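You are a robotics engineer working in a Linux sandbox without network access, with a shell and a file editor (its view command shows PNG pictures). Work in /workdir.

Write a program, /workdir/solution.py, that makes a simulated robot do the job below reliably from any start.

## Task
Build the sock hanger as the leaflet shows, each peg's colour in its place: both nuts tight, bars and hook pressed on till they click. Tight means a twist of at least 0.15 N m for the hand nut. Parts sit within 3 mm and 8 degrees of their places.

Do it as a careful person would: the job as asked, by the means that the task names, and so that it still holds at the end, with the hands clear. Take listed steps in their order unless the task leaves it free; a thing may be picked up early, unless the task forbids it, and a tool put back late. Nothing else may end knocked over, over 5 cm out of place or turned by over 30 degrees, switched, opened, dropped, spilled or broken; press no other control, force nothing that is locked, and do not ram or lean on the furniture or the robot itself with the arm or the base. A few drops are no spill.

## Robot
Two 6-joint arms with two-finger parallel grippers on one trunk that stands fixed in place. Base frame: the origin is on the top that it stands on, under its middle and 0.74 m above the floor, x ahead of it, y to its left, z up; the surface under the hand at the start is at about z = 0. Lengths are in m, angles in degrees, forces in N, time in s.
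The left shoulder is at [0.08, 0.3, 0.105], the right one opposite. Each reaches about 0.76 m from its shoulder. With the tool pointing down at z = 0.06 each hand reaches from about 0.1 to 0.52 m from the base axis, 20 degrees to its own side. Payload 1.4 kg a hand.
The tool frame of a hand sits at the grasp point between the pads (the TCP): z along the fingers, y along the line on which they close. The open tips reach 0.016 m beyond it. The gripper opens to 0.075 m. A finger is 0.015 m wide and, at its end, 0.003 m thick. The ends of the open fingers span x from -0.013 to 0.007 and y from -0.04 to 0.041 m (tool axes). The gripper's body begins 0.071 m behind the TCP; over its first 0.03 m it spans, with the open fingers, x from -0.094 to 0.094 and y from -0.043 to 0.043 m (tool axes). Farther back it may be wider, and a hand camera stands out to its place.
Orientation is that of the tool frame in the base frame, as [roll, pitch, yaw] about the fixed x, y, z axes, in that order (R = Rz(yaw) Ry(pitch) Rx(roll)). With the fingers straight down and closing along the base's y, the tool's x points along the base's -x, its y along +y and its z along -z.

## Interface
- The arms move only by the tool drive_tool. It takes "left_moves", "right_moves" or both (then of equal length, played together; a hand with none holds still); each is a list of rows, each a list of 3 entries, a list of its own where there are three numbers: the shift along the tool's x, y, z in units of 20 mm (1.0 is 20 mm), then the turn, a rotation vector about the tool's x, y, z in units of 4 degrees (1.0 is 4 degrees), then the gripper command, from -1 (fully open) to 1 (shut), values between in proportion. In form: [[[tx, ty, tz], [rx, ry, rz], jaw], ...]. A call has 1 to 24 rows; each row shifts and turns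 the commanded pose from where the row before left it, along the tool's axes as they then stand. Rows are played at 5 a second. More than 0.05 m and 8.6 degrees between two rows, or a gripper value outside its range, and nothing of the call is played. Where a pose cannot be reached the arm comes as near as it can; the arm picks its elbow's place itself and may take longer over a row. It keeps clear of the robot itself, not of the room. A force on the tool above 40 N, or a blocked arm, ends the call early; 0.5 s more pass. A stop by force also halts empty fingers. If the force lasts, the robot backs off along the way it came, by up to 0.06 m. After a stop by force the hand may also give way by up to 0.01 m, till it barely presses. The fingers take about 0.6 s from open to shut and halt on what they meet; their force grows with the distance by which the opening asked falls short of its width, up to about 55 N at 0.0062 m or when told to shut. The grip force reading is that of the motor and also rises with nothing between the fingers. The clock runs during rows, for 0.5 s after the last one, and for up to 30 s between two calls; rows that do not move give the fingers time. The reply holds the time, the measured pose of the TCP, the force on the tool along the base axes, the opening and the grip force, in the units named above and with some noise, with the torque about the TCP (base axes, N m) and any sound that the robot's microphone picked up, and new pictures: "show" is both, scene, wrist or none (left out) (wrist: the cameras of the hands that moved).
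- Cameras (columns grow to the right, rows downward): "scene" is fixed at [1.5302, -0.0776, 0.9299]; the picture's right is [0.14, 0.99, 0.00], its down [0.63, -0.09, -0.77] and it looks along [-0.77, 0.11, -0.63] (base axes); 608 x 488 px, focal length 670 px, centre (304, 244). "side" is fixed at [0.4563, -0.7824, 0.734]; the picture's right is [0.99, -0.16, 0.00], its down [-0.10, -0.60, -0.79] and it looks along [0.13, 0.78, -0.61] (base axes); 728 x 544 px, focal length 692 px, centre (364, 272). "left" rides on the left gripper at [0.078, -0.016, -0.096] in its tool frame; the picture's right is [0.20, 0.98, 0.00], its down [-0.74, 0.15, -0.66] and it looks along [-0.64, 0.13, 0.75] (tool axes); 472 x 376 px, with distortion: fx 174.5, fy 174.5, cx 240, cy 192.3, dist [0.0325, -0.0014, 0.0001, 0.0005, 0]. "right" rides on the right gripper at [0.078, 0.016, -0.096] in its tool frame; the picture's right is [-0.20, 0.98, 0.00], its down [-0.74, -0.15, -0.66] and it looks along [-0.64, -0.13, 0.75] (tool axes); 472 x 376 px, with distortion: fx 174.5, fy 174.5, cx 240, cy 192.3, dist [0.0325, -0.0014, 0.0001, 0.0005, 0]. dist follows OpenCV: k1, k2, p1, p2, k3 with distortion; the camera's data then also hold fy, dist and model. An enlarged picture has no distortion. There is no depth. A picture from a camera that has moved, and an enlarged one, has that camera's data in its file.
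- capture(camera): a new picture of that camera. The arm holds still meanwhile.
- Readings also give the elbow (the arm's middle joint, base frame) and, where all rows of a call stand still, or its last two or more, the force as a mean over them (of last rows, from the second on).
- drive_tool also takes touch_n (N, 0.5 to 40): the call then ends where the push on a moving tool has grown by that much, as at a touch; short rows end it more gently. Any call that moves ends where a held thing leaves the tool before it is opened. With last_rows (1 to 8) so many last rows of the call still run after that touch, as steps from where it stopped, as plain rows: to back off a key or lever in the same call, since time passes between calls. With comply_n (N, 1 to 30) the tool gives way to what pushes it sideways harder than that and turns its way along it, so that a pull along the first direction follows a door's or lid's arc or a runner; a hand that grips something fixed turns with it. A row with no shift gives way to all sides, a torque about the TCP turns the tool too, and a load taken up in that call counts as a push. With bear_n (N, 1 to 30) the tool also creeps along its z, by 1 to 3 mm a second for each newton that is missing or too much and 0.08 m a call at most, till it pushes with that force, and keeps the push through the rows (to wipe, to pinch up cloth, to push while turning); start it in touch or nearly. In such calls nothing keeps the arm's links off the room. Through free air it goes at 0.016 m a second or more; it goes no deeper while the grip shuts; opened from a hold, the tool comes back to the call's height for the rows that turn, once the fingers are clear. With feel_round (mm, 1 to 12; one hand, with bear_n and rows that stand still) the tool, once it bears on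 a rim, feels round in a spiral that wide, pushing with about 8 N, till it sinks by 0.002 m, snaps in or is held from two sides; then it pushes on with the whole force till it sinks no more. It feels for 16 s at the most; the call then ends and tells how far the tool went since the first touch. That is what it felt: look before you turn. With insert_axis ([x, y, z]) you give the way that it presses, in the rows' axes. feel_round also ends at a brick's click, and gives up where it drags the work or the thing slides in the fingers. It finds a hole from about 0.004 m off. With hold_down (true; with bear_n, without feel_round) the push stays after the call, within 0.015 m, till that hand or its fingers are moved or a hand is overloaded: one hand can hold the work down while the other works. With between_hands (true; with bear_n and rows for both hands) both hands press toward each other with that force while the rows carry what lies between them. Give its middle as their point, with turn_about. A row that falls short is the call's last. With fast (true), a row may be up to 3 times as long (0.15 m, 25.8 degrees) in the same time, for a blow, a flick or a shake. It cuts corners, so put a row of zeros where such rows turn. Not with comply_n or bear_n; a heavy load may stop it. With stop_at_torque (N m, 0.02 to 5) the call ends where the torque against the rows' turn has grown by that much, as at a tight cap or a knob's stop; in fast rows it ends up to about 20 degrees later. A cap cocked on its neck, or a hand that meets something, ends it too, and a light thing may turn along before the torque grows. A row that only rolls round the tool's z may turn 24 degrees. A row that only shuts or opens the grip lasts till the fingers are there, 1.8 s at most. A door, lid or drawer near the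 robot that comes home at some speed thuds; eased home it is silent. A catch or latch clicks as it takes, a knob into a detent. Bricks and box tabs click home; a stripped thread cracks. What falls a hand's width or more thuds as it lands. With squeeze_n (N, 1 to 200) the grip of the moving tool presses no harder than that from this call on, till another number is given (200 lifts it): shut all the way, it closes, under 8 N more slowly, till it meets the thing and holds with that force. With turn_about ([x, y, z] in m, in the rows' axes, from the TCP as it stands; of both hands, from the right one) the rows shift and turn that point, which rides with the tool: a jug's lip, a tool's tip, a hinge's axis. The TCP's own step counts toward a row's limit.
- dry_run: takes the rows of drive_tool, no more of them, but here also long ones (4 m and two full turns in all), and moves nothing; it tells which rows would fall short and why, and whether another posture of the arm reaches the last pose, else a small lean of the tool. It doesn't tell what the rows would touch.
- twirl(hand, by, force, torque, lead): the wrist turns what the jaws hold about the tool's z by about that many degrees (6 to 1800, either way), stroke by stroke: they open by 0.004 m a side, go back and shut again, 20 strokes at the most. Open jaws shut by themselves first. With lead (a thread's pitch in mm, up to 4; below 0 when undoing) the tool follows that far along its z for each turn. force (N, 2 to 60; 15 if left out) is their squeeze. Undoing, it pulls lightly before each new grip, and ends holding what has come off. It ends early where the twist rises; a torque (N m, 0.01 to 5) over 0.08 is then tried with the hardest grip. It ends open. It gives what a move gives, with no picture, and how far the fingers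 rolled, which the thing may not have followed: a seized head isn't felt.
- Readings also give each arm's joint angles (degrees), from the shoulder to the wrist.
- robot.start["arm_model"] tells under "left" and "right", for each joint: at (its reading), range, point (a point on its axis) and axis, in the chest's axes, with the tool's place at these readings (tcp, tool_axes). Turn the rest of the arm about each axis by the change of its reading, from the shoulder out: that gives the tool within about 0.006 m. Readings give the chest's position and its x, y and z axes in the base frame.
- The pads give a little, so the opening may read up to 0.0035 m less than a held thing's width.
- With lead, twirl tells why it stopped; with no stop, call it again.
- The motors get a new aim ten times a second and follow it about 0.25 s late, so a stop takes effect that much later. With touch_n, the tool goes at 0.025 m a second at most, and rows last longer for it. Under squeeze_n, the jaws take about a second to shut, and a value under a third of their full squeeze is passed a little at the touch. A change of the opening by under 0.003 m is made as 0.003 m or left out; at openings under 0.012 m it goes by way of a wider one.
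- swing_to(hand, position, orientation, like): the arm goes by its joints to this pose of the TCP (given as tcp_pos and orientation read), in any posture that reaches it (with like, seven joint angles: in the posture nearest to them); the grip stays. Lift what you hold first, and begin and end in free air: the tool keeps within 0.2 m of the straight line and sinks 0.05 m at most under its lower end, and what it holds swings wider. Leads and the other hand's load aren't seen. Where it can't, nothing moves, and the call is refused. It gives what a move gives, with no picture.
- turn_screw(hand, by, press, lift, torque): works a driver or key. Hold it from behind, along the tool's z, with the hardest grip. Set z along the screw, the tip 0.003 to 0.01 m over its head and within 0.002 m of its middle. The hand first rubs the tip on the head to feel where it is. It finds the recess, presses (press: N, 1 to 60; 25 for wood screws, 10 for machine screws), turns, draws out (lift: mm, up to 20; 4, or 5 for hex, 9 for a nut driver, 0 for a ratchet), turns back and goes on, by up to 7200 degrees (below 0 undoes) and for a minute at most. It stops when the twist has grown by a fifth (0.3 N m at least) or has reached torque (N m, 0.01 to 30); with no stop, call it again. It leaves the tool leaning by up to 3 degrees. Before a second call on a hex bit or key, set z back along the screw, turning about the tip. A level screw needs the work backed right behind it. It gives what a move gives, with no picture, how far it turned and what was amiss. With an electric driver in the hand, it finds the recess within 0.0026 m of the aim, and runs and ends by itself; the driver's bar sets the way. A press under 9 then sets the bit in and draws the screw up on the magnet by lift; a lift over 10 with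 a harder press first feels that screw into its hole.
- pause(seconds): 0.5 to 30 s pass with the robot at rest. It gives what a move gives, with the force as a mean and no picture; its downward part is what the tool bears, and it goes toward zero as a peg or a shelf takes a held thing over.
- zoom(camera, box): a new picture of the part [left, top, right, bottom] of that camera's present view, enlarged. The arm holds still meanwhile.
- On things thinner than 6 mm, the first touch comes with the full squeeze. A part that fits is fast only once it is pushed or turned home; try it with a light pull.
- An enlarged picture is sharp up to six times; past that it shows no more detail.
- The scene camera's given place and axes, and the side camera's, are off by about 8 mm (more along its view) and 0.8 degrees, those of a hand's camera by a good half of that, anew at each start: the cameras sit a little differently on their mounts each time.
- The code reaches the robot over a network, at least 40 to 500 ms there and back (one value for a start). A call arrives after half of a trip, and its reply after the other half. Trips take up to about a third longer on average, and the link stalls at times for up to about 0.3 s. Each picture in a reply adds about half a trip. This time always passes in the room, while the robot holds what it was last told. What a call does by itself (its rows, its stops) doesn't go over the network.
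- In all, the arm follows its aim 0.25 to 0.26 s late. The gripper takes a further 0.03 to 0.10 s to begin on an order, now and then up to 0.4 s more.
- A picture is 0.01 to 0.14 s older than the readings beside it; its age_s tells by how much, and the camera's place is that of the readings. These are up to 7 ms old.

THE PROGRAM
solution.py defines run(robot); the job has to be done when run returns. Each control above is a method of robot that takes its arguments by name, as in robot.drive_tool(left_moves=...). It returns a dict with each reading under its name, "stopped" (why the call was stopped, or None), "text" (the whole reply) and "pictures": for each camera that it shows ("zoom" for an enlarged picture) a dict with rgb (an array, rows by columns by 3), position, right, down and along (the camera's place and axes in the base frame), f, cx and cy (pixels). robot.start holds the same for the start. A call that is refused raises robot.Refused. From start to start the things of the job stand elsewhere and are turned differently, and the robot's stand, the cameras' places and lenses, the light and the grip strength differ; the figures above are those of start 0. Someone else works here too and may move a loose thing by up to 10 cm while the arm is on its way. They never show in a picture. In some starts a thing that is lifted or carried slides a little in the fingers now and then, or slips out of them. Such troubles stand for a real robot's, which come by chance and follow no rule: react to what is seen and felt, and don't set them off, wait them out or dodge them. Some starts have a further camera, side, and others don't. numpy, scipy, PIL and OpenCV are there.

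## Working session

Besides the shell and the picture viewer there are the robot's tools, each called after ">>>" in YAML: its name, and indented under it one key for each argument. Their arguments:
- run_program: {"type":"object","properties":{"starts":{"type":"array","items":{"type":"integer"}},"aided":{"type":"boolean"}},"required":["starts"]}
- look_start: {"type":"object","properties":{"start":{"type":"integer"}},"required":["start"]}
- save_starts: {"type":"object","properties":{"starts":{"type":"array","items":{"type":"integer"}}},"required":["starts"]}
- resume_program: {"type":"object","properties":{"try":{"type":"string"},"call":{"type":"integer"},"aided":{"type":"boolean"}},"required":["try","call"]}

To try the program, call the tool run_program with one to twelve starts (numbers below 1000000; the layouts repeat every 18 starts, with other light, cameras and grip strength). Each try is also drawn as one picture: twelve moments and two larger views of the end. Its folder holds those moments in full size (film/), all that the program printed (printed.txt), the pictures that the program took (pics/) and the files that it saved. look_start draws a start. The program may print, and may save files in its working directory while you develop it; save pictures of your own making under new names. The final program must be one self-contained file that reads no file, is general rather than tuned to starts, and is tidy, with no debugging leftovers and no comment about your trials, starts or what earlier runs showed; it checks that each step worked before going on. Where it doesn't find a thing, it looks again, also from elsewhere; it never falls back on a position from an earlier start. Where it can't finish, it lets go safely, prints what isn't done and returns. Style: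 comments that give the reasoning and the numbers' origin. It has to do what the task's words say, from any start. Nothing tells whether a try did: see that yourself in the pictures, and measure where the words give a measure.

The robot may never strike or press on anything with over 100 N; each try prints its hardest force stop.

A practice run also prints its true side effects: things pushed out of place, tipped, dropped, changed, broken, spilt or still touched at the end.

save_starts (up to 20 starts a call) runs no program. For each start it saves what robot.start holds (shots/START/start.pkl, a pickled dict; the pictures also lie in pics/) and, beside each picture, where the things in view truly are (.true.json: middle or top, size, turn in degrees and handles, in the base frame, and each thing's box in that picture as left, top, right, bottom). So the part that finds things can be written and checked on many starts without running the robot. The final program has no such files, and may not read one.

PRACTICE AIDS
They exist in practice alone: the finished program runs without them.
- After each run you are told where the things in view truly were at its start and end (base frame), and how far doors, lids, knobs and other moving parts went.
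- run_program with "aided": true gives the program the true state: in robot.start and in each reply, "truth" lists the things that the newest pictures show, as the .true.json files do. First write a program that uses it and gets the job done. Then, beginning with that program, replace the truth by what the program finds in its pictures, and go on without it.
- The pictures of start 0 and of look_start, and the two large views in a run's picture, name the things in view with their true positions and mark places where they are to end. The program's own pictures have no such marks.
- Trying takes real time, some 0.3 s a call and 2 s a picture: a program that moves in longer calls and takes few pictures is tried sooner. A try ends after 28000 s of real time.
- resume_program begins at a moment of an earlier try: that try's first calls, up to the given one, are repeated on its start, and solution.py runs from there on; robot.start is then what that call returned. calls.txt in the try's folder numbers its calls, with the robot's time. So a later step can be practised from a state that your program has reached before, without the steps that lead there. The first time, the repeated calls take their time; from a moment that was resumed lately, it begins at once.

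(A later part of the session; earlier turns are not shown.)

```bash
cd /workdir; ls -la . src dev view runs
```

```text
.:
total 52
drwxr-xr-x  9 agent agent  4096 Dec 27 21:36 .
drwxr-xr-x 22 root  root   4096 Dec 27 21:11 ..
drwxr-xr-x  2 agent agent  4096 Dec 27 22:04 dev
drwxr-xr-x  2 agent agent  4096 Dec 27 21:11 pics
drwxr-xr-x 14 agent agent  4096 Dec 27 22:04 runs
drwxr-xr-x 28 agent agent  4096 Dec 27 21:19 shots
-rw-r--r--  1 agent agent 10170 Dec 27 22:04 solution.py
drwxr-xr-x  2 agent agent  4096 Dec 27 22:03 src
drwxr-xr-x  3 agent agent  4096 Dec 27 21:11 start0
drwxr-xr-x  2 agent agent  4096 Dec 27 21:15 view

dev:
total 192
drwxr-xr-x 2 agent agent  4096 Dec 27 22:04 .
drwxr-xr-x 9 agent agent  4096 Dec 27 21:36 ..
-rw-r--r-- 1 agent agent   943 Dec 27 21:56 an5.py
-rw-r--r-- 1 agent agent 37245 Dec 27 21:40 ba.pkl
-rw-r--r-- 1 agent agent  5255 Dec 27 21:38 ba.py
-rw-r--r-- 1 agent agent   689 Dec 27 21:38 ba0.py
-rw-r--r-- 1 agent agent 37091 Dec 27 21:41 ba2.pkl
-rw-r--r-- 1 agent agent   973 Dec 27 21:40 ba2.py
-rw-r--r-- 1 agent agent  1247 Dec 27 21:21 e2.py
-rw-r--r-- 1 agent agent  2349 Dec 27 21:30 e3.py
-rw-r--r-- 1 agent agent   407 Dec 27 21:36 e4.py
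-rw-r--r-- 1 agent agent  1931 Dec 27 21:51 e5.py
-rw-r--r-- 1 agent agent   848 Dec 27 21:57 e6.py
-rw-r--r-- 1 agent agent  1185 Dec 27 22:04 e7.py
-rw-r--r-- 1 agent agent  2506 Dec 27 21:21 explib.py
-rw-r--r-- 1 agent agent  2880 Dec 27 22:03 feas.py
-rw-r--r-- 1 agent agent  1084 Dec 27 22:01 fing.pkl
-rw-r--r-- 1 agent agent  1488 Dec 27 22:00 fing0.py
-rw-r--r-- 1 agent agent  3895 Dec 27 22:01 fing1.py
-rw-r--r-- 1 agent agent  2216 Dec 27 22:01 gba.py
-rw-r--r-- 1 agent agent   787 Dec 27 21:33 jlog.py
-rw-r--r-- 1 agent agent  2020 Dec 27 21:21 kin0.py
-rw-r--r-- 1 agent agent  1743 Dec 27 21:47 leaf.py
-rw-r--r-- 1 agent agent  2638 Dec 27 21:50 mock.py
-rw-r--r-- 1 agent agent  5617 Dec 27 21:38 model.py
-rw-r--r-- 1 agent agent   860 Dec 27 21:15 montage.py
-rw-r--r-- 1 agent agent   489 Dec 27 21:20 tri.py
-rw-r--r-- 1 agent agent  2788 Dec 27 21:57 xlib.py

runs:
total 56
drwxr-xr-x 14 agent agent 4096 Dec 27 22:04 .
drwxr-xr-x  9 agent agent 4096 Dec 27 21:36 ..
drwxr-xr-x  4 agent agent 4096 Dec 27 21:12 001_start0
drwxr-xr-x  4 agent agent 4096 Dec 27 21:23 004_start2
drwxr-xr-x  4 agent agent 4096 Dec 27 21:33 005_start2
drwxr-xr-x  4 agent agent 4096 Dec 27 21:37 006_start14
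drwxr-xr-x  4 agent agent 4096 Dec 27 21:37 006_start2
drwxr-xr-x  4 agent agent 4096 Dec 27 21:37 006_start5
drwxr-xr-x  4 agent agent 4096 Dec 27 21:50 007_start2
drwxr-xr-x  4 agent agent 4096 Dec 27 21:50 007_start5
drwxr-xr-x  4 agent agent 4096 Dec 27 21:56 008_start2
drwxr-xr-x  4 agent agent 4096 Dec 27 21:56 008_start5
drwxr-xr-x  4 agent agent 4096 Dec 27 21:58 009_start2
drwxr-xr-x  4 agent agent 4096 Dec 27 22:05 010_start2

src:
total 52
drwxr-xr-x 2 agent agent  4096 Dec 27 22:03 .
drwxr-xr-x 9 agent agent  4096 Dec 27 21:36 ..
-rw-r--r-- 1 agent agent  1838 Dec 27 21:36 10_math.py
-rw-r--r-- 1 agent agent  5691 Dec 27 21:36 20_shape.py
-rw-r--r-- 1 agent agent 14029 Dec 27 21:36 30_vision.py
-rw-r--r-- 1 agent agent  4359 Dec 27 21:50 40_kinematics.py
-rw-r--r-- 1 agent agent  6829 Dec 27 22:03 50_things.py

view:
total 2156
drwxr-xr-x 2 agent agent    4096 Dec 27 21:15 .
drwxr-xr-x 9 agent agent    4096 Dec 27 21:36 ..
-rw-r--r-- 1 agent agent  889042 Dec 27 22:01 a.png
-rw-r--r-- 1 agent agent 1303174 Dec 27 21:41 b.png
```

```bash
cd /workdir; cat src/10_math.py src/20_shape.py src/30_vision.py
```

```text
import math

import cv2
import numpy as np
from scipy.spatial.transform import Rotation

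MM = 0.001
DEG = math.pi / 180
UP = np.array([0.0, 0.0, 1.0])


# ---------------------------------------------------------------- poses

def pose(rot=None, pos=None):
    out = np.eye(4)
    if rot is not None:
        out[:3, :3] = rot
    if pos is not None:
        out[:3, 3] = pos
    return out


def shift(x=0.0, y=0.0, z=0.0):
    return pose(pos=(x, y, z))


def inv(T):
    return pose(T[:3, :3].T, -T[:3, :3].T @ T[:3, 3])


def apply(T, points):
    return np.asarray(points, float) @ T[:3, :3].T + T[:3, 3]


def rot_exp(vector):
    return cv2.Rodrigues(np.asarray(vector, float))[0]


def rot_log(rot):
    return Rotation.from_matrix(rot).as_rotvec()


def rot_x(angle):
    return rot_exp((angle, 0, 0))


def rot_y(angle):
    return rot_exp((0, angle, 0))


def rot_z(angle):
    return rot_exp((0, 0, angle))


def step_pose(T, step):
    """T shifted by step[:3] and turned by step[3:], both along its own axes."""
    return T @ pose(rot_exp(step[3:]), step[:3])


def pose_step(A, B):
    """The step that step_pose needs to get from A to B."""
    D = inv(A) @ B
    return np.r_[D[:3, 3], rot_log(D[:3, :3])]


def blend(A, B, part):
    return step_pose(A, part * pose_step(A, B))


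def yaw_of(T):
    return math.atan2(T[1, 0], T[0, 0])


def lean_of(T):
    return math.acos(min(1.0, T[2, 2]))


def wrap(angle, period=2 * math.pi):
    return (angle + period / 2) % period - period / 2


def unit(vectors):
    return vectors / np.maximum(np.linalg.norm(vectors, axis=-1, keepdims=True), 1e-12)


def spread(shift_mm, turn_deg):
    """Covariance of a pose from standard deviations (one number, or one per axis)."""
    return np.diag(np.r_[np.broadcast_to(shift_mm, 3) * MM, np.broadcast_to(turn_deg, 3) * DEG] ** 2)


# ---------------------------------------------------------------- shapes

# Surface colours as the cameras show them in even light (RGB).
PAINT = {'mat': (68, 68, 76), 'table': (195, 192, 184), 'white': (215, 215, 218),
         'teal': (45, 145, 145), 'wood': (165, 122, 72), 'orange': (210, 112, 40),
         'brass': (170, 135, 40), 'grey': (120, 125, 138), 'blue': (40, 95, 190),
         'yellow': (195, 168, 40), 'red': (180, 42, 46), 'black': (26, 26, 27),
         'steel': (105, 105, 108), 'hole': (35, 25, 20), 'paper': (205, 203, 200)}
PAINTS = list(PAINT)


class Solid:
    """A convex piece between two like polygons, with its edges rounded by `r`.
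    `lines` says which edges are looked for in pictures: all, the outline or none."""

    def __init__(self, low, high, paint, r=0.0, lines='all'):
        low, high = np.asarray(low, float), np.asarray(high, float)
        n, nxt = len(low), np.roll(np.arange(len(low)), -1)
        self.corners = np.r_[low, high]
        middle = self.corners.mean(0)
        normals = unit(np.r_[np.cross(high[nxt] - low, high - low[nxt]),
                             [np.cross(ring - middle, ring[nxt] - middle).sum(0) for ring in (low, high)]])
        centres = np.r_[(low + low[nxt] + high + high[nxt]) / 4, [low.mean(0), high.mean(0)]]
        normals *= np.sign(np.sum(normals * (centres - middle), 1))[:, None]
        self.planes = np.c_[normals, (self.corners @ normals.T).max(0) + r]
        sides = normals[:n]
        self.a, self.b = np.r_[low, high, low[nxt]], np.r_[low[nxt], high[nxt], high[nxt]]
        self.n1 = np.r_[sides, sides, sides]
        self.n2 = np.r_[np.tile(normals[n], (n, 1)), np.tile(normals[n + 1], (n, 1)), sides[nxt]]
        self.ball = np.r_[middle, np.linalg.norm(self.corners - middle, axis=1).max() + r]
        self.paint, self.r, self.lines = PAINTS.index(paint), r, lines


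def oblong(x, y, z):
    return [(x[0], y[0], z), (x[1], y[0], z), (x[1], y[1], z), (x[0], y[1], z)]


def about(middle, width):
    return middle - width / 2, middle + width / 2


def box(x, y, z, paint, r=0.0, lines='all'):
    """A box over the given ranges (mm)."""
    x, y, z = (np.array([min(span) + r, max(span) - r]) * MM for span in (x, y, z))
    return Solid(oblong(x, y, z[0]), oblong(x, y, z[1]), paint, r * MM, lines)


def taper(x0, y0, z0, x1, y1, z1, paint, lines='all'):
    """A piece that runs from one oblong to another (mm)."""
    return Solid(np.array(oblong(x0, y0, z0)) * MM, np.array(oblong(x1, y1, z1)) * MM, paint, 0.0, lines)


def rod(a, b, radius, paint, end_radius=None, sides=20, lines='all'):
    """A round piece from point a to point b (mm)."""
    a, b = np.array(a, float), np.array(b, float)
    axis = unit(b - a)
    e1 = unit(np.cross(axis, (0.0, 1.0, 0.0) if abs(axis[1]) < 0.9 else (1.0, 0.0, 0.0)))
    angles = np.arange(sides) * 2 * math.pi / sides
    ring = np.outer(np.cos(angles), e1) + np.outer(np.sin(angles), np.cross(axis, e1))
    ring *= 2 / (1 + math.cos(math.pi / sides))
    return Solid((a + radius * ring) * MM, (b + (end_radius or radius) * ring) * MM, paint, 0.0, lines)


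class Shape:
    """Solids gathered into arrays, for casting rays, measuring gaps and drawing edges."""

    def __init__(self, solids):
        self.solids = solids
        most = max(len(s.planes) for s in solids)
        self.planes = np.array([s.planes[np.arange(most) % len(s.planes)] for s in solids])
        self.balls = np.array([s.ball for s in solids])
        self.paints = np.array([s.paint for s in solids])
        self.a, self.b, self.n1, self.n2 = (np.concatenate([getattr(s, key) for s in solids])
                                            for key in ('a', 'b', 'n1', 'n2'))
        self.owner = np.concatenate([np.full(len(s.a), i) for i, s in enumerate(solids)])
        self.r = np.array([s.r for s in solids])[self.owner]
        lines = np.array([s.lines for s in solids])[self.owner]
        self.drawn = lines != 'none'
        self.sharp = (lines == 'all') & (np.sum(self.n1 * self.n2, 1) < math.cos(35 * DEG))
        self.corners = np.concatenate([s.corners for s in solids])

    def cast(self, origin, rays, skip=None):
        """Distance to, and paint of, the first solid on each unit ray (inf and -1 for none)."""
        to_ball = self.balls[:, :3] - origin
        along = rays @ to_ball.T
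        near = (np.sum(to_ball ** 2, 1) - along ** 2 < self.balls[:, 3] ** 2) & (along > -self.balls[:, 3])
        if skip is not None:
            near[np.arange(len(rays)), skip] = False
        ray, solid = np.nonzero(near)
        room = (self.planes[:, :, 3] - self.planes[:, :, :3] @ origin)[solid]
        rate = np.einsum('kpi,ki->kp', self.planes[solid, :, :3], rays[ray])
        at = room / np.where(np.abs(rate) < 1e-9, 1e-9, rate)
        enter = np.where(rate <= -1e-9, at, -np.inf).max(1)
        hit = (enter < np.where(rate > -1e-9, at, np.inf).min(1)) & (enter > 0)
        order = np.argsort(-enter[hit])
        distance, paint = np.full(len(rays), np.inf), np.full(len(rays), -1)
        distance[ray[hit][order]] = enter[hit][order]
        paint[ray[hit][order]] = self.paints[solid[hit][order]]
        return distance, paint

    def gap(self, points, reach=0.05):
        """Distance of each point from the shape, somewhat short near corners; `reach` at most."""
        near = np.sum((points[:, None] - self.balls[:, :3]) ** 2, 2) < (self.balls[:, 3] + reach) ** 2
        point, solid = np.nonzero(near)
        out = np.full(len(points), reach)
        planes = self.planes[solid]
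        np.minimum.at(out, point, (np.einsum('kpi,ki->kp', planes[:, :, :3], points[point]) - planes[:, :, 3]).max(1))
        return out


# ---------------------------------------------------------------- fitting shapes to pictures

class Frame:
    """A pose that is known only so well (cov), perhaps riding on another frame."""

    def __init__(self, T, cov=None, parent=None, shape=None, name=''):
        self.T, self.cov, self.parent, self.shape, self.name = T, cov, parent, shape, name

    def world(self):
        return self.T if self.parent is None else self.parent.world() @ self.T

    def chain(self):
        return [self] + (self.parent.chain() if self.parent else [])


def colour_features(rgb):
    """Log brightness and two chroma values; shading changes only the first."""
    rgb = np.asarray(rgb, np.float32) + 14  # the offset keeps the grain of dark areas small
    total = rgb.sum(-1)
    return np.stack([0.5 * np.log(total), 2.2 * (rgb[..., 0] - rgb[..., 2]) / total,
                     1.3 * (2 * rgb[..., 1] - rgb[..., 0] - rgb[..., 2]) / total], -1)


PAINT_FEATURES = colour_features(list(PAINT.values()))


def camera_pose(picture):
    axes = np.array([picture['right'], picture['down'], picture['along']], float).T
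    return pose(Rotation.from_matrix(axes).as_matrix(), picture['position'])


class View:
    """A picture without distortion, and the frame of the camera that took it."""

    def __init__(self, picture, eye):
        self.rgb, self.eye = np.asarray(picture['rgb']), eye
        self.f, self.centre = picture['f'], np.array([picture['cx'], picture['cy']]) - 0.5
        self.size = np.array(self.rgb.shape[1::-1])
        self.blurred = {}

    def features(self, blur):
        if blur not in self.blurred:
            self.blurred[blur] = colour_features(cv2.GaussianBlur(self.rgb.astype(np.float32), (0, 0), blur))
        return self.blurred[blur]

    def pixels(self, points):
        local = apply(inv(self.eye.world()), points)
        return self.centre + self.f * local[..., :2] / np.maximum(local[..., 2:], 1e-3)

    def rays(self, pixels):
        flat = (np.asarray(pixels, float) - self.centre) / self.f
        return unit(np.concatenate([flat, np.ones_like(flat[..., :1])], -1)) @ self.eye.world()[:3, :3].T

    def on_level(self, pixels, height):
        rays, origin = self.rays(pixels), self.eye.world()[:3, 3]
        return origin + rays * (height - origin[2]) / rays[..., 2:]


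def first_hits(bodies, origin, rays, own=None, skip=None):
    distance, paint = np.full(len(rays), np.inf), np.full(len(rays), -1)
    for body in bodies:
        back = inv(body.world())
        d, p = body.shape.cast(apply(back, origin), rays @ back[:3, :3].T, skip if body is own else None)
        paint, distance = np.where(d < distance, p, paint), np.minimum(d, distance)
    return distance, paint


class Outline:
    """Points along those edges of a body that a view should show, with the colour step
    that is to be expected across each."""

    def __init__(self, view, body, scene, spacing):
        self.view, self.body = view, body
        shape, to_body = body.shape, inv(body.world()) @ view.eye.world()
        eye, to_cam = to_body[:3, 3], inv(to_body)
        sight = (shape.a + shape.b) / 2 - eye
        front1, front2 = np.sum(shape.n1 * sight, 1) < 0, np.sum(shape.n2 * sight, 1) < 0
        edges = np.nonzero(shape.drawn & ((front1 != front2) | (front1 & shape.sharp)))[0]
        a, b = apply(to_cam, shape.a[edges]), apply(to_cam, shape.b[edges])

        # Cut the edges to the field of view, then space the points evenly in the picture.
        low, high = (4 - view.centre) / view.f, (view.size - 5 - view.centre) / view.f
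        walls = np.array([[1, 0, -low[0]], [-1, 0, high[0]], [0, 1, -low[1]], [0, -1, high[1]], [0, 0, 1]]).T
        room_a, room_b = (p @ walls - [0, 0, 0, 0, 0.015] for p in (a, b))
        cut = room_a / np.where(room_a == room_b, 1e-12, room_a - room_b)
        t0, t1 = np.where(room_a < 0, cut, 0).max(1), np.where(room_b < 0, cut, 1).min(1)
        keep = (t0 < t1) & ~((room_a < 0) & (room_b < 0)).any(1)
        edges, a, b, t0, t1 = edges[keep], a[keep], b[keep], t0[keep], t1[keep]
        a, b = a + t0[:, None] * (b - a), a + t1[:, None] * (b - a)
        length = view.f * np.linalg.norm(a[:, :2] / a[:, 2:] - b[:, :2] / b[:, 2:], axis=1)
        count = np.floor(length / spacing + (edges * 0.618) % 1).astype(int)
        which = np.repeat(np.arange(len(edges)), count)
        s = (np.arange(len(which)) - np.repeat(np.cumsum(count) - count, count) + 0.5) / count[which]
        s = s * a[which, 2] / (s * a[which, 2] + (1 - s) * b[which, 2])
        edge, t = edges[which], t0[which] + s * (t1 - t0)[which]

        # A rounded edge shows where the line of sight grazes it; a crease shows at its crest.
        run = shape.b[edge] - shape.a[edge]
        core = shape.a[edge] + t[:, None] * run
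        crest = unit(shape.n1[edge] + shape.n2[edge])
        out = unit(np.cross(run, core - eye))
        out *= np.where(np.sum(out * crest, 1) < 0, -1, 1)[:, None]
        rim = (front1 != front2)[edge]
        bulge = np.where(rim[:, None], out, crest)
        local = core + shape.r[edge, None] * bulge
        sight = (local - eye) @ body.world()[:3, :3].T
        distance = np.linalg.norm(sight, axis=1)
        behind, paint = first_hits(scene, view.eye.world()[:3, 3], unit(sight), body, shape.owner[edge])
        own = shape.paints[shape.owner[edge]]
        slack = 0.8 * MM + 1.5 * shape.r[edge]
        seen = (behind > distance - slack) & ~((behind < distance + slack) & (paint == own))

        # Shading can reverse a small step in brightness, but hardly a large one, nor one in hue.
        step = np.where((rim & (paint >= 0))[:, None], PAINT_FEATURES[paint] - PAINT_FEATURES[own], 0)
        step[:, 1:] = np.where((rim & (paint < 0))[:, None], -PAINT_FEATURES[own, 1:], step[:, 1:])
        hued = np.linalg.norm(step[:, 1:], axis=1) > 0.3
        step[:, 0] *= np.where(hued, 0.2, np.abs(step[:, 0]) > 0.3)
        step[~hued, 1:] = 0
        self.step = unit(step)[seen]
        self.plain = (rim & (paint != own))[seen]
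        self.local, self.edge, self.t, self.bulge = local[seen], edge[seen], t[seen], bulge[seen]
        normal = (out @ to_cam[:3, :3].T)[seen]
        self.normal = unit(normal[:, :2])
        self.start = view.pixels(apply(body.world(), self.local))

    def offsets(self):
        """How far each point lies outside the place where it was drawn (pixels)."""
        return np.sum((self.view.pixels(apply(self.body.world(), self.local)) - self.start) * self.normal, 1)

    def gradient(self):
        """The change of the offsets as the points move along the base axes."""
        eye = self.view.eye.world()
        cam = apply(inv(eye) @ self.body.world(), self.local)
        rate = np.c_[self.normal, -np.sum(self.normal * cam[:, :2], 1) / cam[:, 2]] * self.view.f / cam[:, 2:]
        return rate @ eye[:3, :3].T

    def jacobian(self, free):
        points, rate = apply(self.body.world(), self.local), self.gradient()
        out = np.zeros((len(points), 6 * len(free)))
        for i, frame in enumerate(free):
            sign = (frame in self.body.chain()) - (frame in self.view.eye.chain())
            if sign:
                T = frame.world()
                out[:, 6 * i:6 * i + 6] = sign * np.c_[rate @ T[:3, :3], np.cross(points - T[:3, 3], rate) @ T[:3, :3]]
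        return out

    def profile(self, steps, pitch, blur):
        """How much the picture looks like each point's edge, at `steps` places to either side."""
        along = np.arange(-steps - 1, steps + 2) * pitch
        total = 0
        for aside in (-1.5, 0.0, 1.5):
            at = (self.start + aside * pitch * self.normal[:, ::-1] * (1, -1))[:, None] + along[:, None] * self.normal[:, None]
            total = total + cv2.remap(self.view.features(blur), at.astype(np.float32), None, cv2.INTER_LINEAR,
                                      borderMode=cv2.BORDER_REPLICATE)
        slope = (total[:, 2:] - total[:, :-2]) * (blur + 0.7) / (6 * pitch)
        size = np.linalg.norm(slope, axis=2)
        agree = np.einsum('nsk,nk->ns', slope, self.step)
        known = self.step.any(1)[:, None]
        return np.where(known, np.clip(agree, 0, None) * 0.6 + 0.4 * size * (agree > 0), 0.6 * size)


def edge_score(strength):
    return strength / (strength + 0.04)  # a slope of 0.04 is a faint edge, some four times the grain


def edge_peaks(strength, pitch, most=4):
    """Places (pixels) and strengths of the best few edges in each profile."""
    mid, before, after = strength[:, 1:-1], strength[:, :-2], strength[:, 2:]
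    peak = np.where((mid > before) & (mid >= after) & (mid > 0.012), mid, 0)
    best = np.argsort(-peak, 1)[:, :most]
    mid, before, after, peak = (np.take_along_axis(v, best, 1) for v in (mid, before, after, peak))
    fine = 0.5 * (before - after) / np.minimum(before - 2 * mid + after, -1e-9)
    return (best + 1 - strength.shape[1] // 2 + np.clip(fine, -0.5, 0.5)) * pitch, peak


class Fit:
    """Moves the free frames, within their uncertainty, till the bodies' edges lie on edges
    in the views. `scene` is all that can hide them or lie behind them."""

    NOISE = 1.2  # pixels; more than an edge's scatter, since neighbouring points err alike

    def __init__(self, views, bodies, scene, free):
        self.views, self.bodies, self.scene, self.free = views, bodies, scene, free
        self.priors = [frame.T.copy() for frame in free]
        self.prior_cov = np.zeros((6 * len(free),) * 2)
        for i, frame in enumerate(free):
            self.prior_cov[6 * i:6 * i + 6, 6 * i:6 * i + 6] = frame.cov
        self.prior_info = np.linalg.inv(self.prior_cov)
        self.cov, self.outlines, self.matched = self.prior_cov, [], {}
        self.random = np.random.default_rng(0)

    def draw(self, spacing):
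        drawn = [Outline(view, body, self.scene, spacing) for view in self.views for body in self.bodies]
        self.outlines = [o for o in drawn if len(o.local)]
        return bool(self.outlines)

    def strayed(self):
        return np.concatenate([pose_step(prior, frame.T) for prior, frame in zip(self.priors, self.free)])

    def move(self, step):
        for i, frame in enumerate(self.free):
            frame.T = step_pose(frame.T, step[6 * i:6 * i + 6])

    def jacobian(self):
        return np.concatenate([o.jacobian(self.free) for o in self.outlines])

    def search(self, scale):
        """Tries many poses at random and closes in on the best; this gets past wrong edges
        that would trap the refinement. Returns how widely it looked (pixels)."""
        if not self.draw(9):
            return 0.0
        J, cov = self.jacobian(), self.prior_cov * scale ** 2
        width = float(np.clip(3 * np.percentile(np.sqrt(np.sum(J @ cov * J, 1)), 80), 4, 90))
        pitch = max(1.0, width / 24)
        steps = int(width / pitch) + 2
        strength = np.concatenate([o.profile(steps, pitch, round(max(1.0, 0.7 * pitch), 1)) for o in self.outlines])
        some = self.random.permutation(len(J))[:500]
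        J, score = (J[some] / pitch).astype(np.float32), edge_score(strength[some]).astype(np.float32)
        score -= score.mean(1, keepdims=True)
        score[:, [0, -1]] = 0
        mean, strayed, rows = np.zeros(len(cov)), self.strayed(), np.arange(len(J)) * score.shape[1]
        for soften in (3.0, 2.2, 1.6, 1.2, 0.9, 0.6, 0.4):
            soft = cv2.GaussianBlur(score, (2 * int(3 * soften) + 3, 1), soften).ravel()
            trials = mean + self.random.standard_normal((1200, len(cov))) @ np.linalg.cholesky(cov).T
            at = np.clip(trials.astype(np.float32) @ J.T + steps + 0.5, 0, 2 * steps).astype(np.int32)
            far = np.sum((trials + strayed) @ self.prior_info * (trials + strayed), 1)
            best = trials[np.argsort(0.1 * far - soft[at + rows].sum(1))[:40]]
            mean, cov = best[:15].mean(0), 1.2 * np.cov(best.T) + 0.08 * cov
        self.move(mean)
        return width

    def refine(self, widths):
        """Least squares on the nearest likely edges, with an ever narrower idea of near."""
        if not self.draw(6):
            return
        steps = int(2.5 * widths[0]) + 2
        place, strength = edge_peaks(np.concatenate([o.profile(steps, 1.0, 0.9) for o in self.outlines]), 1.0)
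        merit = edge_score(strength) * np.sqrt(strength / np.maximum(strength[:, :1], 1e-9))
        rows = np.arange(len(place))
        for width in widths:
            J = self.jacobian()
            miss = place - np.concatenate([o.offsets() for o in self.outlines])[:, None]
            likely = merit * np.exp(-0.5 * (miss / width) ** 2)
            pick = likely.argmax(1)
            miss, weight = miss[rows, pick], likely[rows, pick] / self.NOISE ** 2
            self.cov = np.linalg.inv(J.T * weight @ J + self.prior_info)
            self.move(self.cov @ (J.T @ (weight * miss) - self.prior_info @ self.strayed()))
        self.miss, self.weight = miss, weight
        found = np.split((np.abs(miss) < 1.5) & (strength[rows, pick] > 0.02),
                         np.cumsum([len(o.local) for o in self.outlines])[:-1])
        self.matched = {(o.view, o.body): hit[o.plain] for o, hit in zip(self.outlines, found)}

    def solve(self, search=True):
        scale = 1.0
        while search and self.search(scale) > 14 and scale > 0.05:
            scale *= 0.35
        self.refine((4, 3, 2.5, 2))
        self.refine((2, 1.5, 1.2, 1, 1))
        return self

    def support(self, body=None, view=None):
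        """Which share of the expected outline was found, and how many points that is of."""
        hits = [hit for (v, b), hit in self.matched.items() if body in (None, b) and view in (None, v)]
        hits = np.concatenate(hits) if hits else np.zeros(0)
        return (float(hits.mean()) if len(hits) else 0.0), len(hits)

    def cov_of(self, frame):
        i = 6 * self.free.index(frame)
        return self.cov[i:i + 6, i:i + 6]

    def undo(self):
        for frame, prior in zip(self.free, self.priors):
            frame.T = prior.copy()
```

```bash
cd /workdir; cat src/40_kinematics.py src/50_things.py; cat dev/xlib.py
```

```text
# ---------------------------------------------------------------- kinematics

# Link lengths (m), worked out from the joint axes in arm_model.
SHOULDER, UPPER_ARM, FOREARM, WRIST = 0.02, 0.264, 0.25224, 0.0739
FOREARM_BEND = 13.76 * DEG
TCP_FROM_WRIST = np.array([0.044, 0.0, 0.1664])


def turns(axis, angles):
    """Rotation matrices about x, y or z (0, 1, 2) for an array of angles."""
    out = np.zeros(np.shape(angles) + (3, 3))
    i, j = (axis + 1) % 3, (axis + 2) % 3
    out[..., axis, axis] = 1
    out[..., i, i] = out[..., j, j] = np.cos(angles)
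    out[..., j, i], out[..., i, j] = np.sin(angles), -np.sin(angles)
    return out


def poses(rot, pos):
    rot, pos = np.asarray(rot), np.asarray(pos, float)
    out = np.zeros(np.broadcast_shapes(rot.shape[:-2], pos.shape[:-1]) + (4, 4))
    out[..., :3, :3], out[..., :3, 3], out[..., 3, 3] = rot, pos, 1
    return out


def pointing(heading, tilt, roll=0.0):
    """Tool axes for fingers that lean out of the vertical by `tilt`, toward `heading`."""
    return turns(2, heading) @ turns(1, np.pi - np.asarray(tilt)) @ turns(2, roll)


class Kinematics:
    """Joint vectors hold the six real joints (radians): swing, shoulder, elbow, wrist pitch,
    wrist yaw and roll, signed alike for both arms. All methods take batches."""

    REAL = [0, 1, 3, 4, 5, 6]
    ZERO = np.array([0, 0, 0, 0, 90, 0])

    def __init__(self, model, chest):
        mirror = np.sign(model['axis'][0][2])
        self.signs = np.array([mirror, 1, 1, 1, mirror, mirror])
        self.base = np.add(chest, [*model['point'][0][:2], model['point'][1][2]]).round(3)
        self.low, self.high = np.sort([self.from_reading(side) for side in np.transpose(model['range'])], 0)

    def from_reading(self, angles):
        return (np.asarray(angles, float)[self.REAL] - self.ZERO) * self.signs * DEG

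    def to_reading(self, q):
        return np.insert(q / DEG * self.signs + self.ZERO, 2, 0.0).tolist()

    def chain(self, q):
        """The tool's pose, a point on each joint's axis, and each axis."""
        q = np.moveaxis(np.asarray(q, float), -1, 0)
        swing = turns(2, q[0])
        links = [swing @ turns(1, a) for a in (q[1], q[1] + q[2] - FOREARM_BEND, q[1] + q[2] + q[3])]
        points = [self.base + 0 * swing[..., 0], self.base + SHOULDER * swing[..., 0]]
        for link, length in zip(links, (UPPER_ARM, FOREARM, WRIST)):
            points.append(points[-1] + length * link[..., 2])
        rot = links[2] @ turns(0, q[4]) @ turns(2, q[5])
        axes = [swing[..., 2]] + 3 * [swing[..., 1]] + [links[2][..., 0], rot[..., 2]]
        return poses(rot, points[-1] + rot @ TCP_FROM_WRIST), np.stack(points + points[-1:], -2), np.stack(axes, -2)

    def tool(self, q):
        return self.chain(q)[0]

    def jacobian(self, q, point=None):
        """Shift of a point on the tool (the TCP if left out) and turn, per radian of each joint."""
        T, points, axes = self.chain(q)
        return np.r_[np.cross(axes, (T[:3, 3] if point is None else point) - points).T, axes.T]

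    def joints(self, T):
        """The elbow-up posture for a tool pose; NaN where the arm is too short."""
        rot = T[..., :3, :3]
        wrist = T[..., :3, 3] - rot @ TCP_FROM_WRIST - self.base
        swing = np.arctan2(wrist[..., 1], wrist[..., 0])
        rot = turns(2, -swing) @ rot
        pitch = np.arctan2(rot[..., 0, 2], rot[..., 2, 2]) % (2 * math.pi)
        yaw, roll = -np.arcsin(np.clip(rot[..., 1, 2], -1, 1)), np.arctan2(rot[..., 1, 0], rot[..., 1, 1])
        out = np.hypot(wrist[..., 0], wrist[..., 1]) - SHOULDER - WRIST * np.sin(pitch)
        up = wrist[..., 2] - WRIST * np.cos(pitch)
        cosine = (out ** 2 + up ** 2 - UPPER_ARM ** 2 - FOREARM ** 2) / (2 * UPPER_ARM * FOREARM)
        bend = np.arccos(np.where(np.abs(cosine) < 1, cosine, np.nan))
        shoulder = np.arctan2(out, up) - np.arctan2(FOREARM * np.sin(bend), UPPER_ARM + FOREARM * np.cos(bend))
        elbow = bend + FOREARM_BEND
        return np.stack([swing, shoulder, elbow, pitch - shoulder - elbow, yaw, roll], -1)

    def margin(self, q):
        """How far the nearest joint is from its stop, a straight elbow counted as one (radians)."""
        room = np.minimum(np.minimum(q - self.low, self.high - q).min(-1), q[..., 2] - FOREARM_BEND - 12 * DEG)
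        return np.nan_to_num(room, nan=-1.0)


# ---------------------------------------------------------------- the things and the hand

# All sizes are in mm, measured on enlarged pictures. In the frames of the tray (the mat with
# its wooden holders) and of the spine, x runs along the spine, from the racks to the rails.
SPINE_TOP, MAT_TOP, RACK_TOP, RAIL_TOP = 88, 8, 76, 20
TENONS, STUD, SPINE_EYE, BAR_EYE, BEAM = (80, 135), 38, 170.1, 81.8, 14
TENON_HEIGHT, STUD_HEIGHT, PLATE, COLUMN_TOP, POST_TOP = 10, 24, 7, 46, 59
PEG_LENGTH, PEG_HEAD, NUT_HEIGHT = 58, 15, 22
RACK_ROWS, RACK_PITCH = (-228, -272), 46


def eye(x, y, z, wall, paint):
    return [box(x, (y[0], y[0] + wall), z, paint, 0.7), box(x, (y[1] - wall, y[1]), z, paint, 0.7),
            box((x[0], x[0] + wall), y, z, paint, 0.7), box((x[1] - wall, x[1]), y, z, paint, 0.7)]


def hole(x, z, radius):
    return rod((x, 0, z - 0.1), (x, 0, z + 0.02), radius, 'hole', lines='outline')


def tray_shape():
    solids = [box(about(0, 740), about(0, 255), (-3, MAT_TOP), 'mat', 3.5),
              box(about(0, 860), (-330, 190), (-5, 0), 'table', lines='none')]
    for side in (-1, 1):
        block = about(side * 107.5, 16.2)
        solids += [box(block, about(0, 40.2), (MAT_TOP, SPINE_TOP - BEAM), 'wood', 0.5),
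                   box(block, (10.35, 20.1), (71, 84), 'wood', 0.5), box(block, (-20.1, -10.35), (71, 84), 'wood', 0.5),
                   box((211.7, 358), about(side * 45, 10.6), (MAT_TOP, RAIL_TOP), 'wood', 0.5)]
        solids += [box(about(x, 20), (side * 118, side * 109.8), (MAT_TOP, 74), 'wood', 0.5) for x in RACK_ROWS]
    return Shape(solids + [box(about(x, 20.2), about(0, 236), (68, RACK_TOP), 'wood', 0.5) for x in RACK_ROWS])


def spine_shape():
    solids = [box(about(0, 323), about(0, 20.6), (-BEAM, 0), 'white', 1.9)]
    for side in (-1, 1):
        solids += eye(about(side * SPINE_EYE, 19.4), about(0, 25.4), (-BEAM, 0), 3.7, 'white')
        x = side * STUD
        solids += [rod((x, 0, 0), (x, 0, 22.2), 2.9, 'brass'), rod((x, 0, 22.2), (x, 0, STUD_HEIGHT), 2.9, 'brass', 2)]
        for x in side * np.array(TENONS):
            solids += [box(about(x, 8), about(0, 8), (-1, 8), 'white', lines='outline'),
                       taper(about(x, 8), about(0, 8), 8, about(x, 6.3), about(0, 6.3), TENON_HEIGHT, 'white')]
    return Shape(solids)


def bar_shape():
    solids = [box(about(0, 12.9), about(0, 140), (0, BEAM), 'teal', 1.6),
              box(about(0, 17), about(0, 16.3), (0, BEAM), 'teal', 0.7)]
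    for side in (-1, 1):
        solids += eye(about(0, 19.7), about(side * BAR_EYE, 25.7), (0, BEAM), 4, 'teal')
    return Shape(solids)


def peg_shape(paint):
    widths = [(17.3, 0), (17.3, 16.7), (11.4, 34.8), (13.15, 42.2), (7.65, PEG_LENGTH)]
    return Shape([box(about(0, 13.7), about(0, 23.6), (0, PEG_HEAD), paint, 1.8)] +
                 [taper(about(0, 10.3), about(0, w0), -z0, about(0, 10.3), about(0, w1), -z1, paint)
                  for (w0, z0), (w1, z1) in zip(widths, widths[1:])])


def nut_shape():
    return Shape([rod((0, 0, 0), (0, 0, 7), 7.1, 'steel'), rod((0, 0, 7), (0, 0, 21), 11, 'orange', sides=24),
                  rod((0, 0, 21), (0, 0, NUT_HEIGHT), 11, 'orange', 10.2, sides=24), hole(0, NUT_HEIGHT, 3)])


def post_shape():
    return Shape([box(about(0, 100), about(0, 22.2), (0, PLATE), 'grey', 0.5),
                  rod((0, 0, PLATE), (0, 0, COLUMN_TOP), 7.5, 'grey'), rod((0, 0, COLUMN_TOP), (0, 0, 57.5), 5, 'grey'),
                  rod((0, 0, 57.5), (0, 0, POST_TOP), 5, 'grey', 4.1), hole(-STUD, PLATE, 3.4), hole(STUD, PLATE, 3.4)])


def hook_shape():
    bend = [(19.2 * math.cos(a), 0, 58.4 + 19.2 * math.sin(a)) for a in np.linspace(239.5, -21, 11) * DEG]
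    wire = [(0, 0, 20.5), (0, 0, 33.2)] + bend
    return Shape([rod((0, 0, 0), (0, 0, 20.5), 11, 'white')] +
                 [rod(a, b, 4, 'white', sides=12, lines='outline') for a, b in zip(wire, wire[1:])])


# The leaflet's frame lies under the middle of its front edge, with y to the reader.
LEAFLET_WIDTH, LEAFLET_SLOPE, LEAFLET_DEPTH, LEAFLET_LEAN, BOARD = 420, 297, 190, 30 * DEG, 3
LEAFLET_BOARD = pose(rot_x(LEAFLET_LEAN), (0, 0, 3 * MM))


def leaflet_shape():
    across = about(0, LEAFLET_WIDTH)
    board = box(across, (-BOARD, 0), (0, LEAFLET_SLOPE), 'paper', lines='outline')
    return Shape([Solid(*np.split(apply(LEAFLET_BOARD, board.corners), 2), 'paper', lines='outline'),
                  box(across, (-LEAFLET_DEPTH, 0), (0, 3), 'paper', lines='none'),
                  taper(about(0, 260), (-185, -181), 3, about(0, 260), (-110, -106), 180, 'paper', 'none')])


SHAPES = {'tray': tray_shape(), 'spine': spine_shape(), 'bar': bar_shape(), 'nut': nut_shape(),
          'post': post_shape(), 'hook': hook_shape(), 'leaflet': leaflet_shape(),
          **{paint: peg_shape(paint) for paint in ('blue', 'yellow', 'red')}}

# Sections of a finger along the tool's z: z, both ends in x, inner and outer face from the pad.
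FINGER = [(13, -5.2, 6, 0.1, 2.1), (11, -7.3, 6.4, 0.2, 2.4), (-3, -19.8, 6.4, 0.4, 4.6),
          (-17, -32.5, 6.6, 1.2, 7.7), (-31, -44.5, 6.5, 2, 13.9), (-45, -61.6, 7, 3.3, 19.6),
          (-58, -95, 5, 4, 28), (-69, -95, 5, 4, 28)]
TIP, FULL_OPENING = 16, 75 * MM  # the tips touch things a little beyond where they are seen to end


def finger_shape(side):
    rings = [np.array(oblong((x0, x1), (side * y0, side * y1), z)) * MM for z, x0, x1, y0, y1 in FINGER]
    return Shape([Solid(a, b, 'black', lines='outline' if b[0, 2] > -50 * MM else 'none')
                  for a, b in zip(rings, rings[1:])])


def palm_shape(mount):
    """The gripper's body, and the camera on its stalk: a 20 mm cube just behind the lens."""
    cube = box(about(0, 21), about(0, 21), about(-15.5, 21), 'black').corners
    return Shape([box((-95, 7), about(0, 90), (-88, -67), 'black', lines='none'),
                  rod((-44, 0, -88), (-44, 0, -195), 28.2, 'black', lines='outline'),
                  rod((-20, 0, -116), apply(mount, cube.mean(0)) / MM, 6, 'black', sides=4, lines='none'),
                  Solid(*np.split(apply(mount, cube), 2), 'black', lines='none')])


FINGER_SHAPES = {side: finger_shape(side) for side in (-1, 1)}


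def skin(shape, spacing):
    """Points along the edges of a shape, about `spacing` apart."""
    count = np.ceil(np.linalg.norm(shape.b - shape.a, axis=1) / spacing).astype(int) + 1
    edge = np.repeat(np.arange(len(count)), count)
    part = (np.arange(len(edge)) - np.repeat(np.cumsum(count) - count, count)) / (count[edge] - 1)
    points = shape.a[edge] + part[:, None] * (shape.b - shape.a)[edge] + shape.r[edge, None] * (shape.n1 + shape.n2)[edge]
    cells = np.floor(points / (0.6 * spacing))
    order = np.argsort(-np.linalg.norm(points - points.mean(0), axis=1))
    return points[order][np.unique(cells[order], axis=0, return_index=True)[1]]
import pickle,time
np.set_printoptions(precision=2,suppress=True,linewidth=190)
LOG=[]
class Spy:
    def __init__(s,robot): s.r=robot; s.start=robot.start; s.Refused=robot.Refused; s.last=robot.start; s.n=0; s.note={}
    def __getattr__(s,name):
        f=getattr(s.r,name)
        def g(**kw):
            r=f(**kw); s.n+=1
            rec={k:v for k,v in r.items() if k!='pictures'}
            rec['pictures']={c:{k:v for k,v in p.items() if k!='rgb'} for c,p in (r.get('pictures') or {}).items()}
            LOG.append((s.n,name,kw,rec,dict(s.note,wall=time.time())))
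            if 'left_tcp_pos' in r: s.last=r
            return r
        return g
    def save(s):
        pickle.dump(({k:v for k,v in s.start.items() if k!='pictures'},LOG),open('log.pkl','wb'))
KIT=pose(rot_z(-45*DEG),(0.5165,-0.0075,0))
def kp(u,v,z,heading,tilt,roll=0): return KIT@pose(pointing(heading*DEG,tilt*DEG,roll*DEG),np.array([u,v,z])*MM)
def rpose(r,h): return pose(Rotation.from_euler('xyz',r[h+'_orientation'],degrees=True).as_matrix(),r[h+'_tcp_pos'])
class XArm:
    def __init__(s,rb,h):
        s.rb=rb; s.h=h; s.K=Kinematics(rb.start['arm_model'][h],rb.start['chest position']); s.cmd=s.read(); s.jaw=-1.
    def read(s): return rpose(s.rb.last,s.h)
    def q(s): return s.K.joints(s.read())
    def rows(s,Ts):
        out=[]
        for T in Ts:
            assert s.K.margin(s.K.joints(T))>0,(s.h,s.K.joints(T)/DEG)
            d=pose_step(s.cmd,T); out.append([(d[:3]/.02).tolist(),(d[3:]/DEG/4).tolist(),float(s.jaw)]); s.cmd=T
        s.rb.note[s.h]=s.cmd
        return out
    def line(s,T,step=.03,turn=6,n=0):
        d=pose_step(s.cmd,T); n=n or max(1,math.ceil(np.linalg.norm(d[:3])/step),math.ceil(np.linalg.norm(d[3:])/DEG/turn))
        return [blend(s.cmd,T,(i+1)/n) for i in range(n)]
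    def play(s,Ts,**kw):
        for i in range(0,len(Ts),24):
            r=s.rb.drive_tool(**{s.h+'_moves':s.rows(Ts[i:i+24])},**kw)
        return r
    def go(s,T,step=.03,turn=6,n=0,hold=0,**kw): return s.play(s.line(T,step,turn,n)+[T]*hold,**kw)
    def swing(s,T):
        s.cmd=T; s.rb.note[s.h]=T
        return s.rb.swing_to(hand=s.h,position=T[:3,3].tolist(),orientation=Rotation.from_matrix(T[:3,:3]).as_euler('xyz',degrees=True).tolist(),like=s.K.to_reading(s.K.joints(T)))
def both(A,TA,B,TB,**kw): return A.rb.drive_tool(**{A.h+'_moves':A.rows(TA),B.h+'_moves':B.rows(TB)},**kw)
def zoom_at(rb,cam,pic,P,half):
    d=np.array(P)-pic['position']; z=d@pic['along']
    u=pic['cx']+pic['f']*(d@pic['right'])/z; v=pic['cy']+pic['f']*(d@pic['down'])/z
    H,W=pic['rgb'].shape[:2]
    h=min(max(half/z*pic['f'],H/12),H/2); w=h*W/H
    u=min(max(u,w),W-w); v=min(max(v,h),H-h)
    return rb.zoom(camera=cam,box=[int(max(0,u-w)),int(max(0,v-h)),int(min(W,u+w)),int(min(H,v+h))])
```

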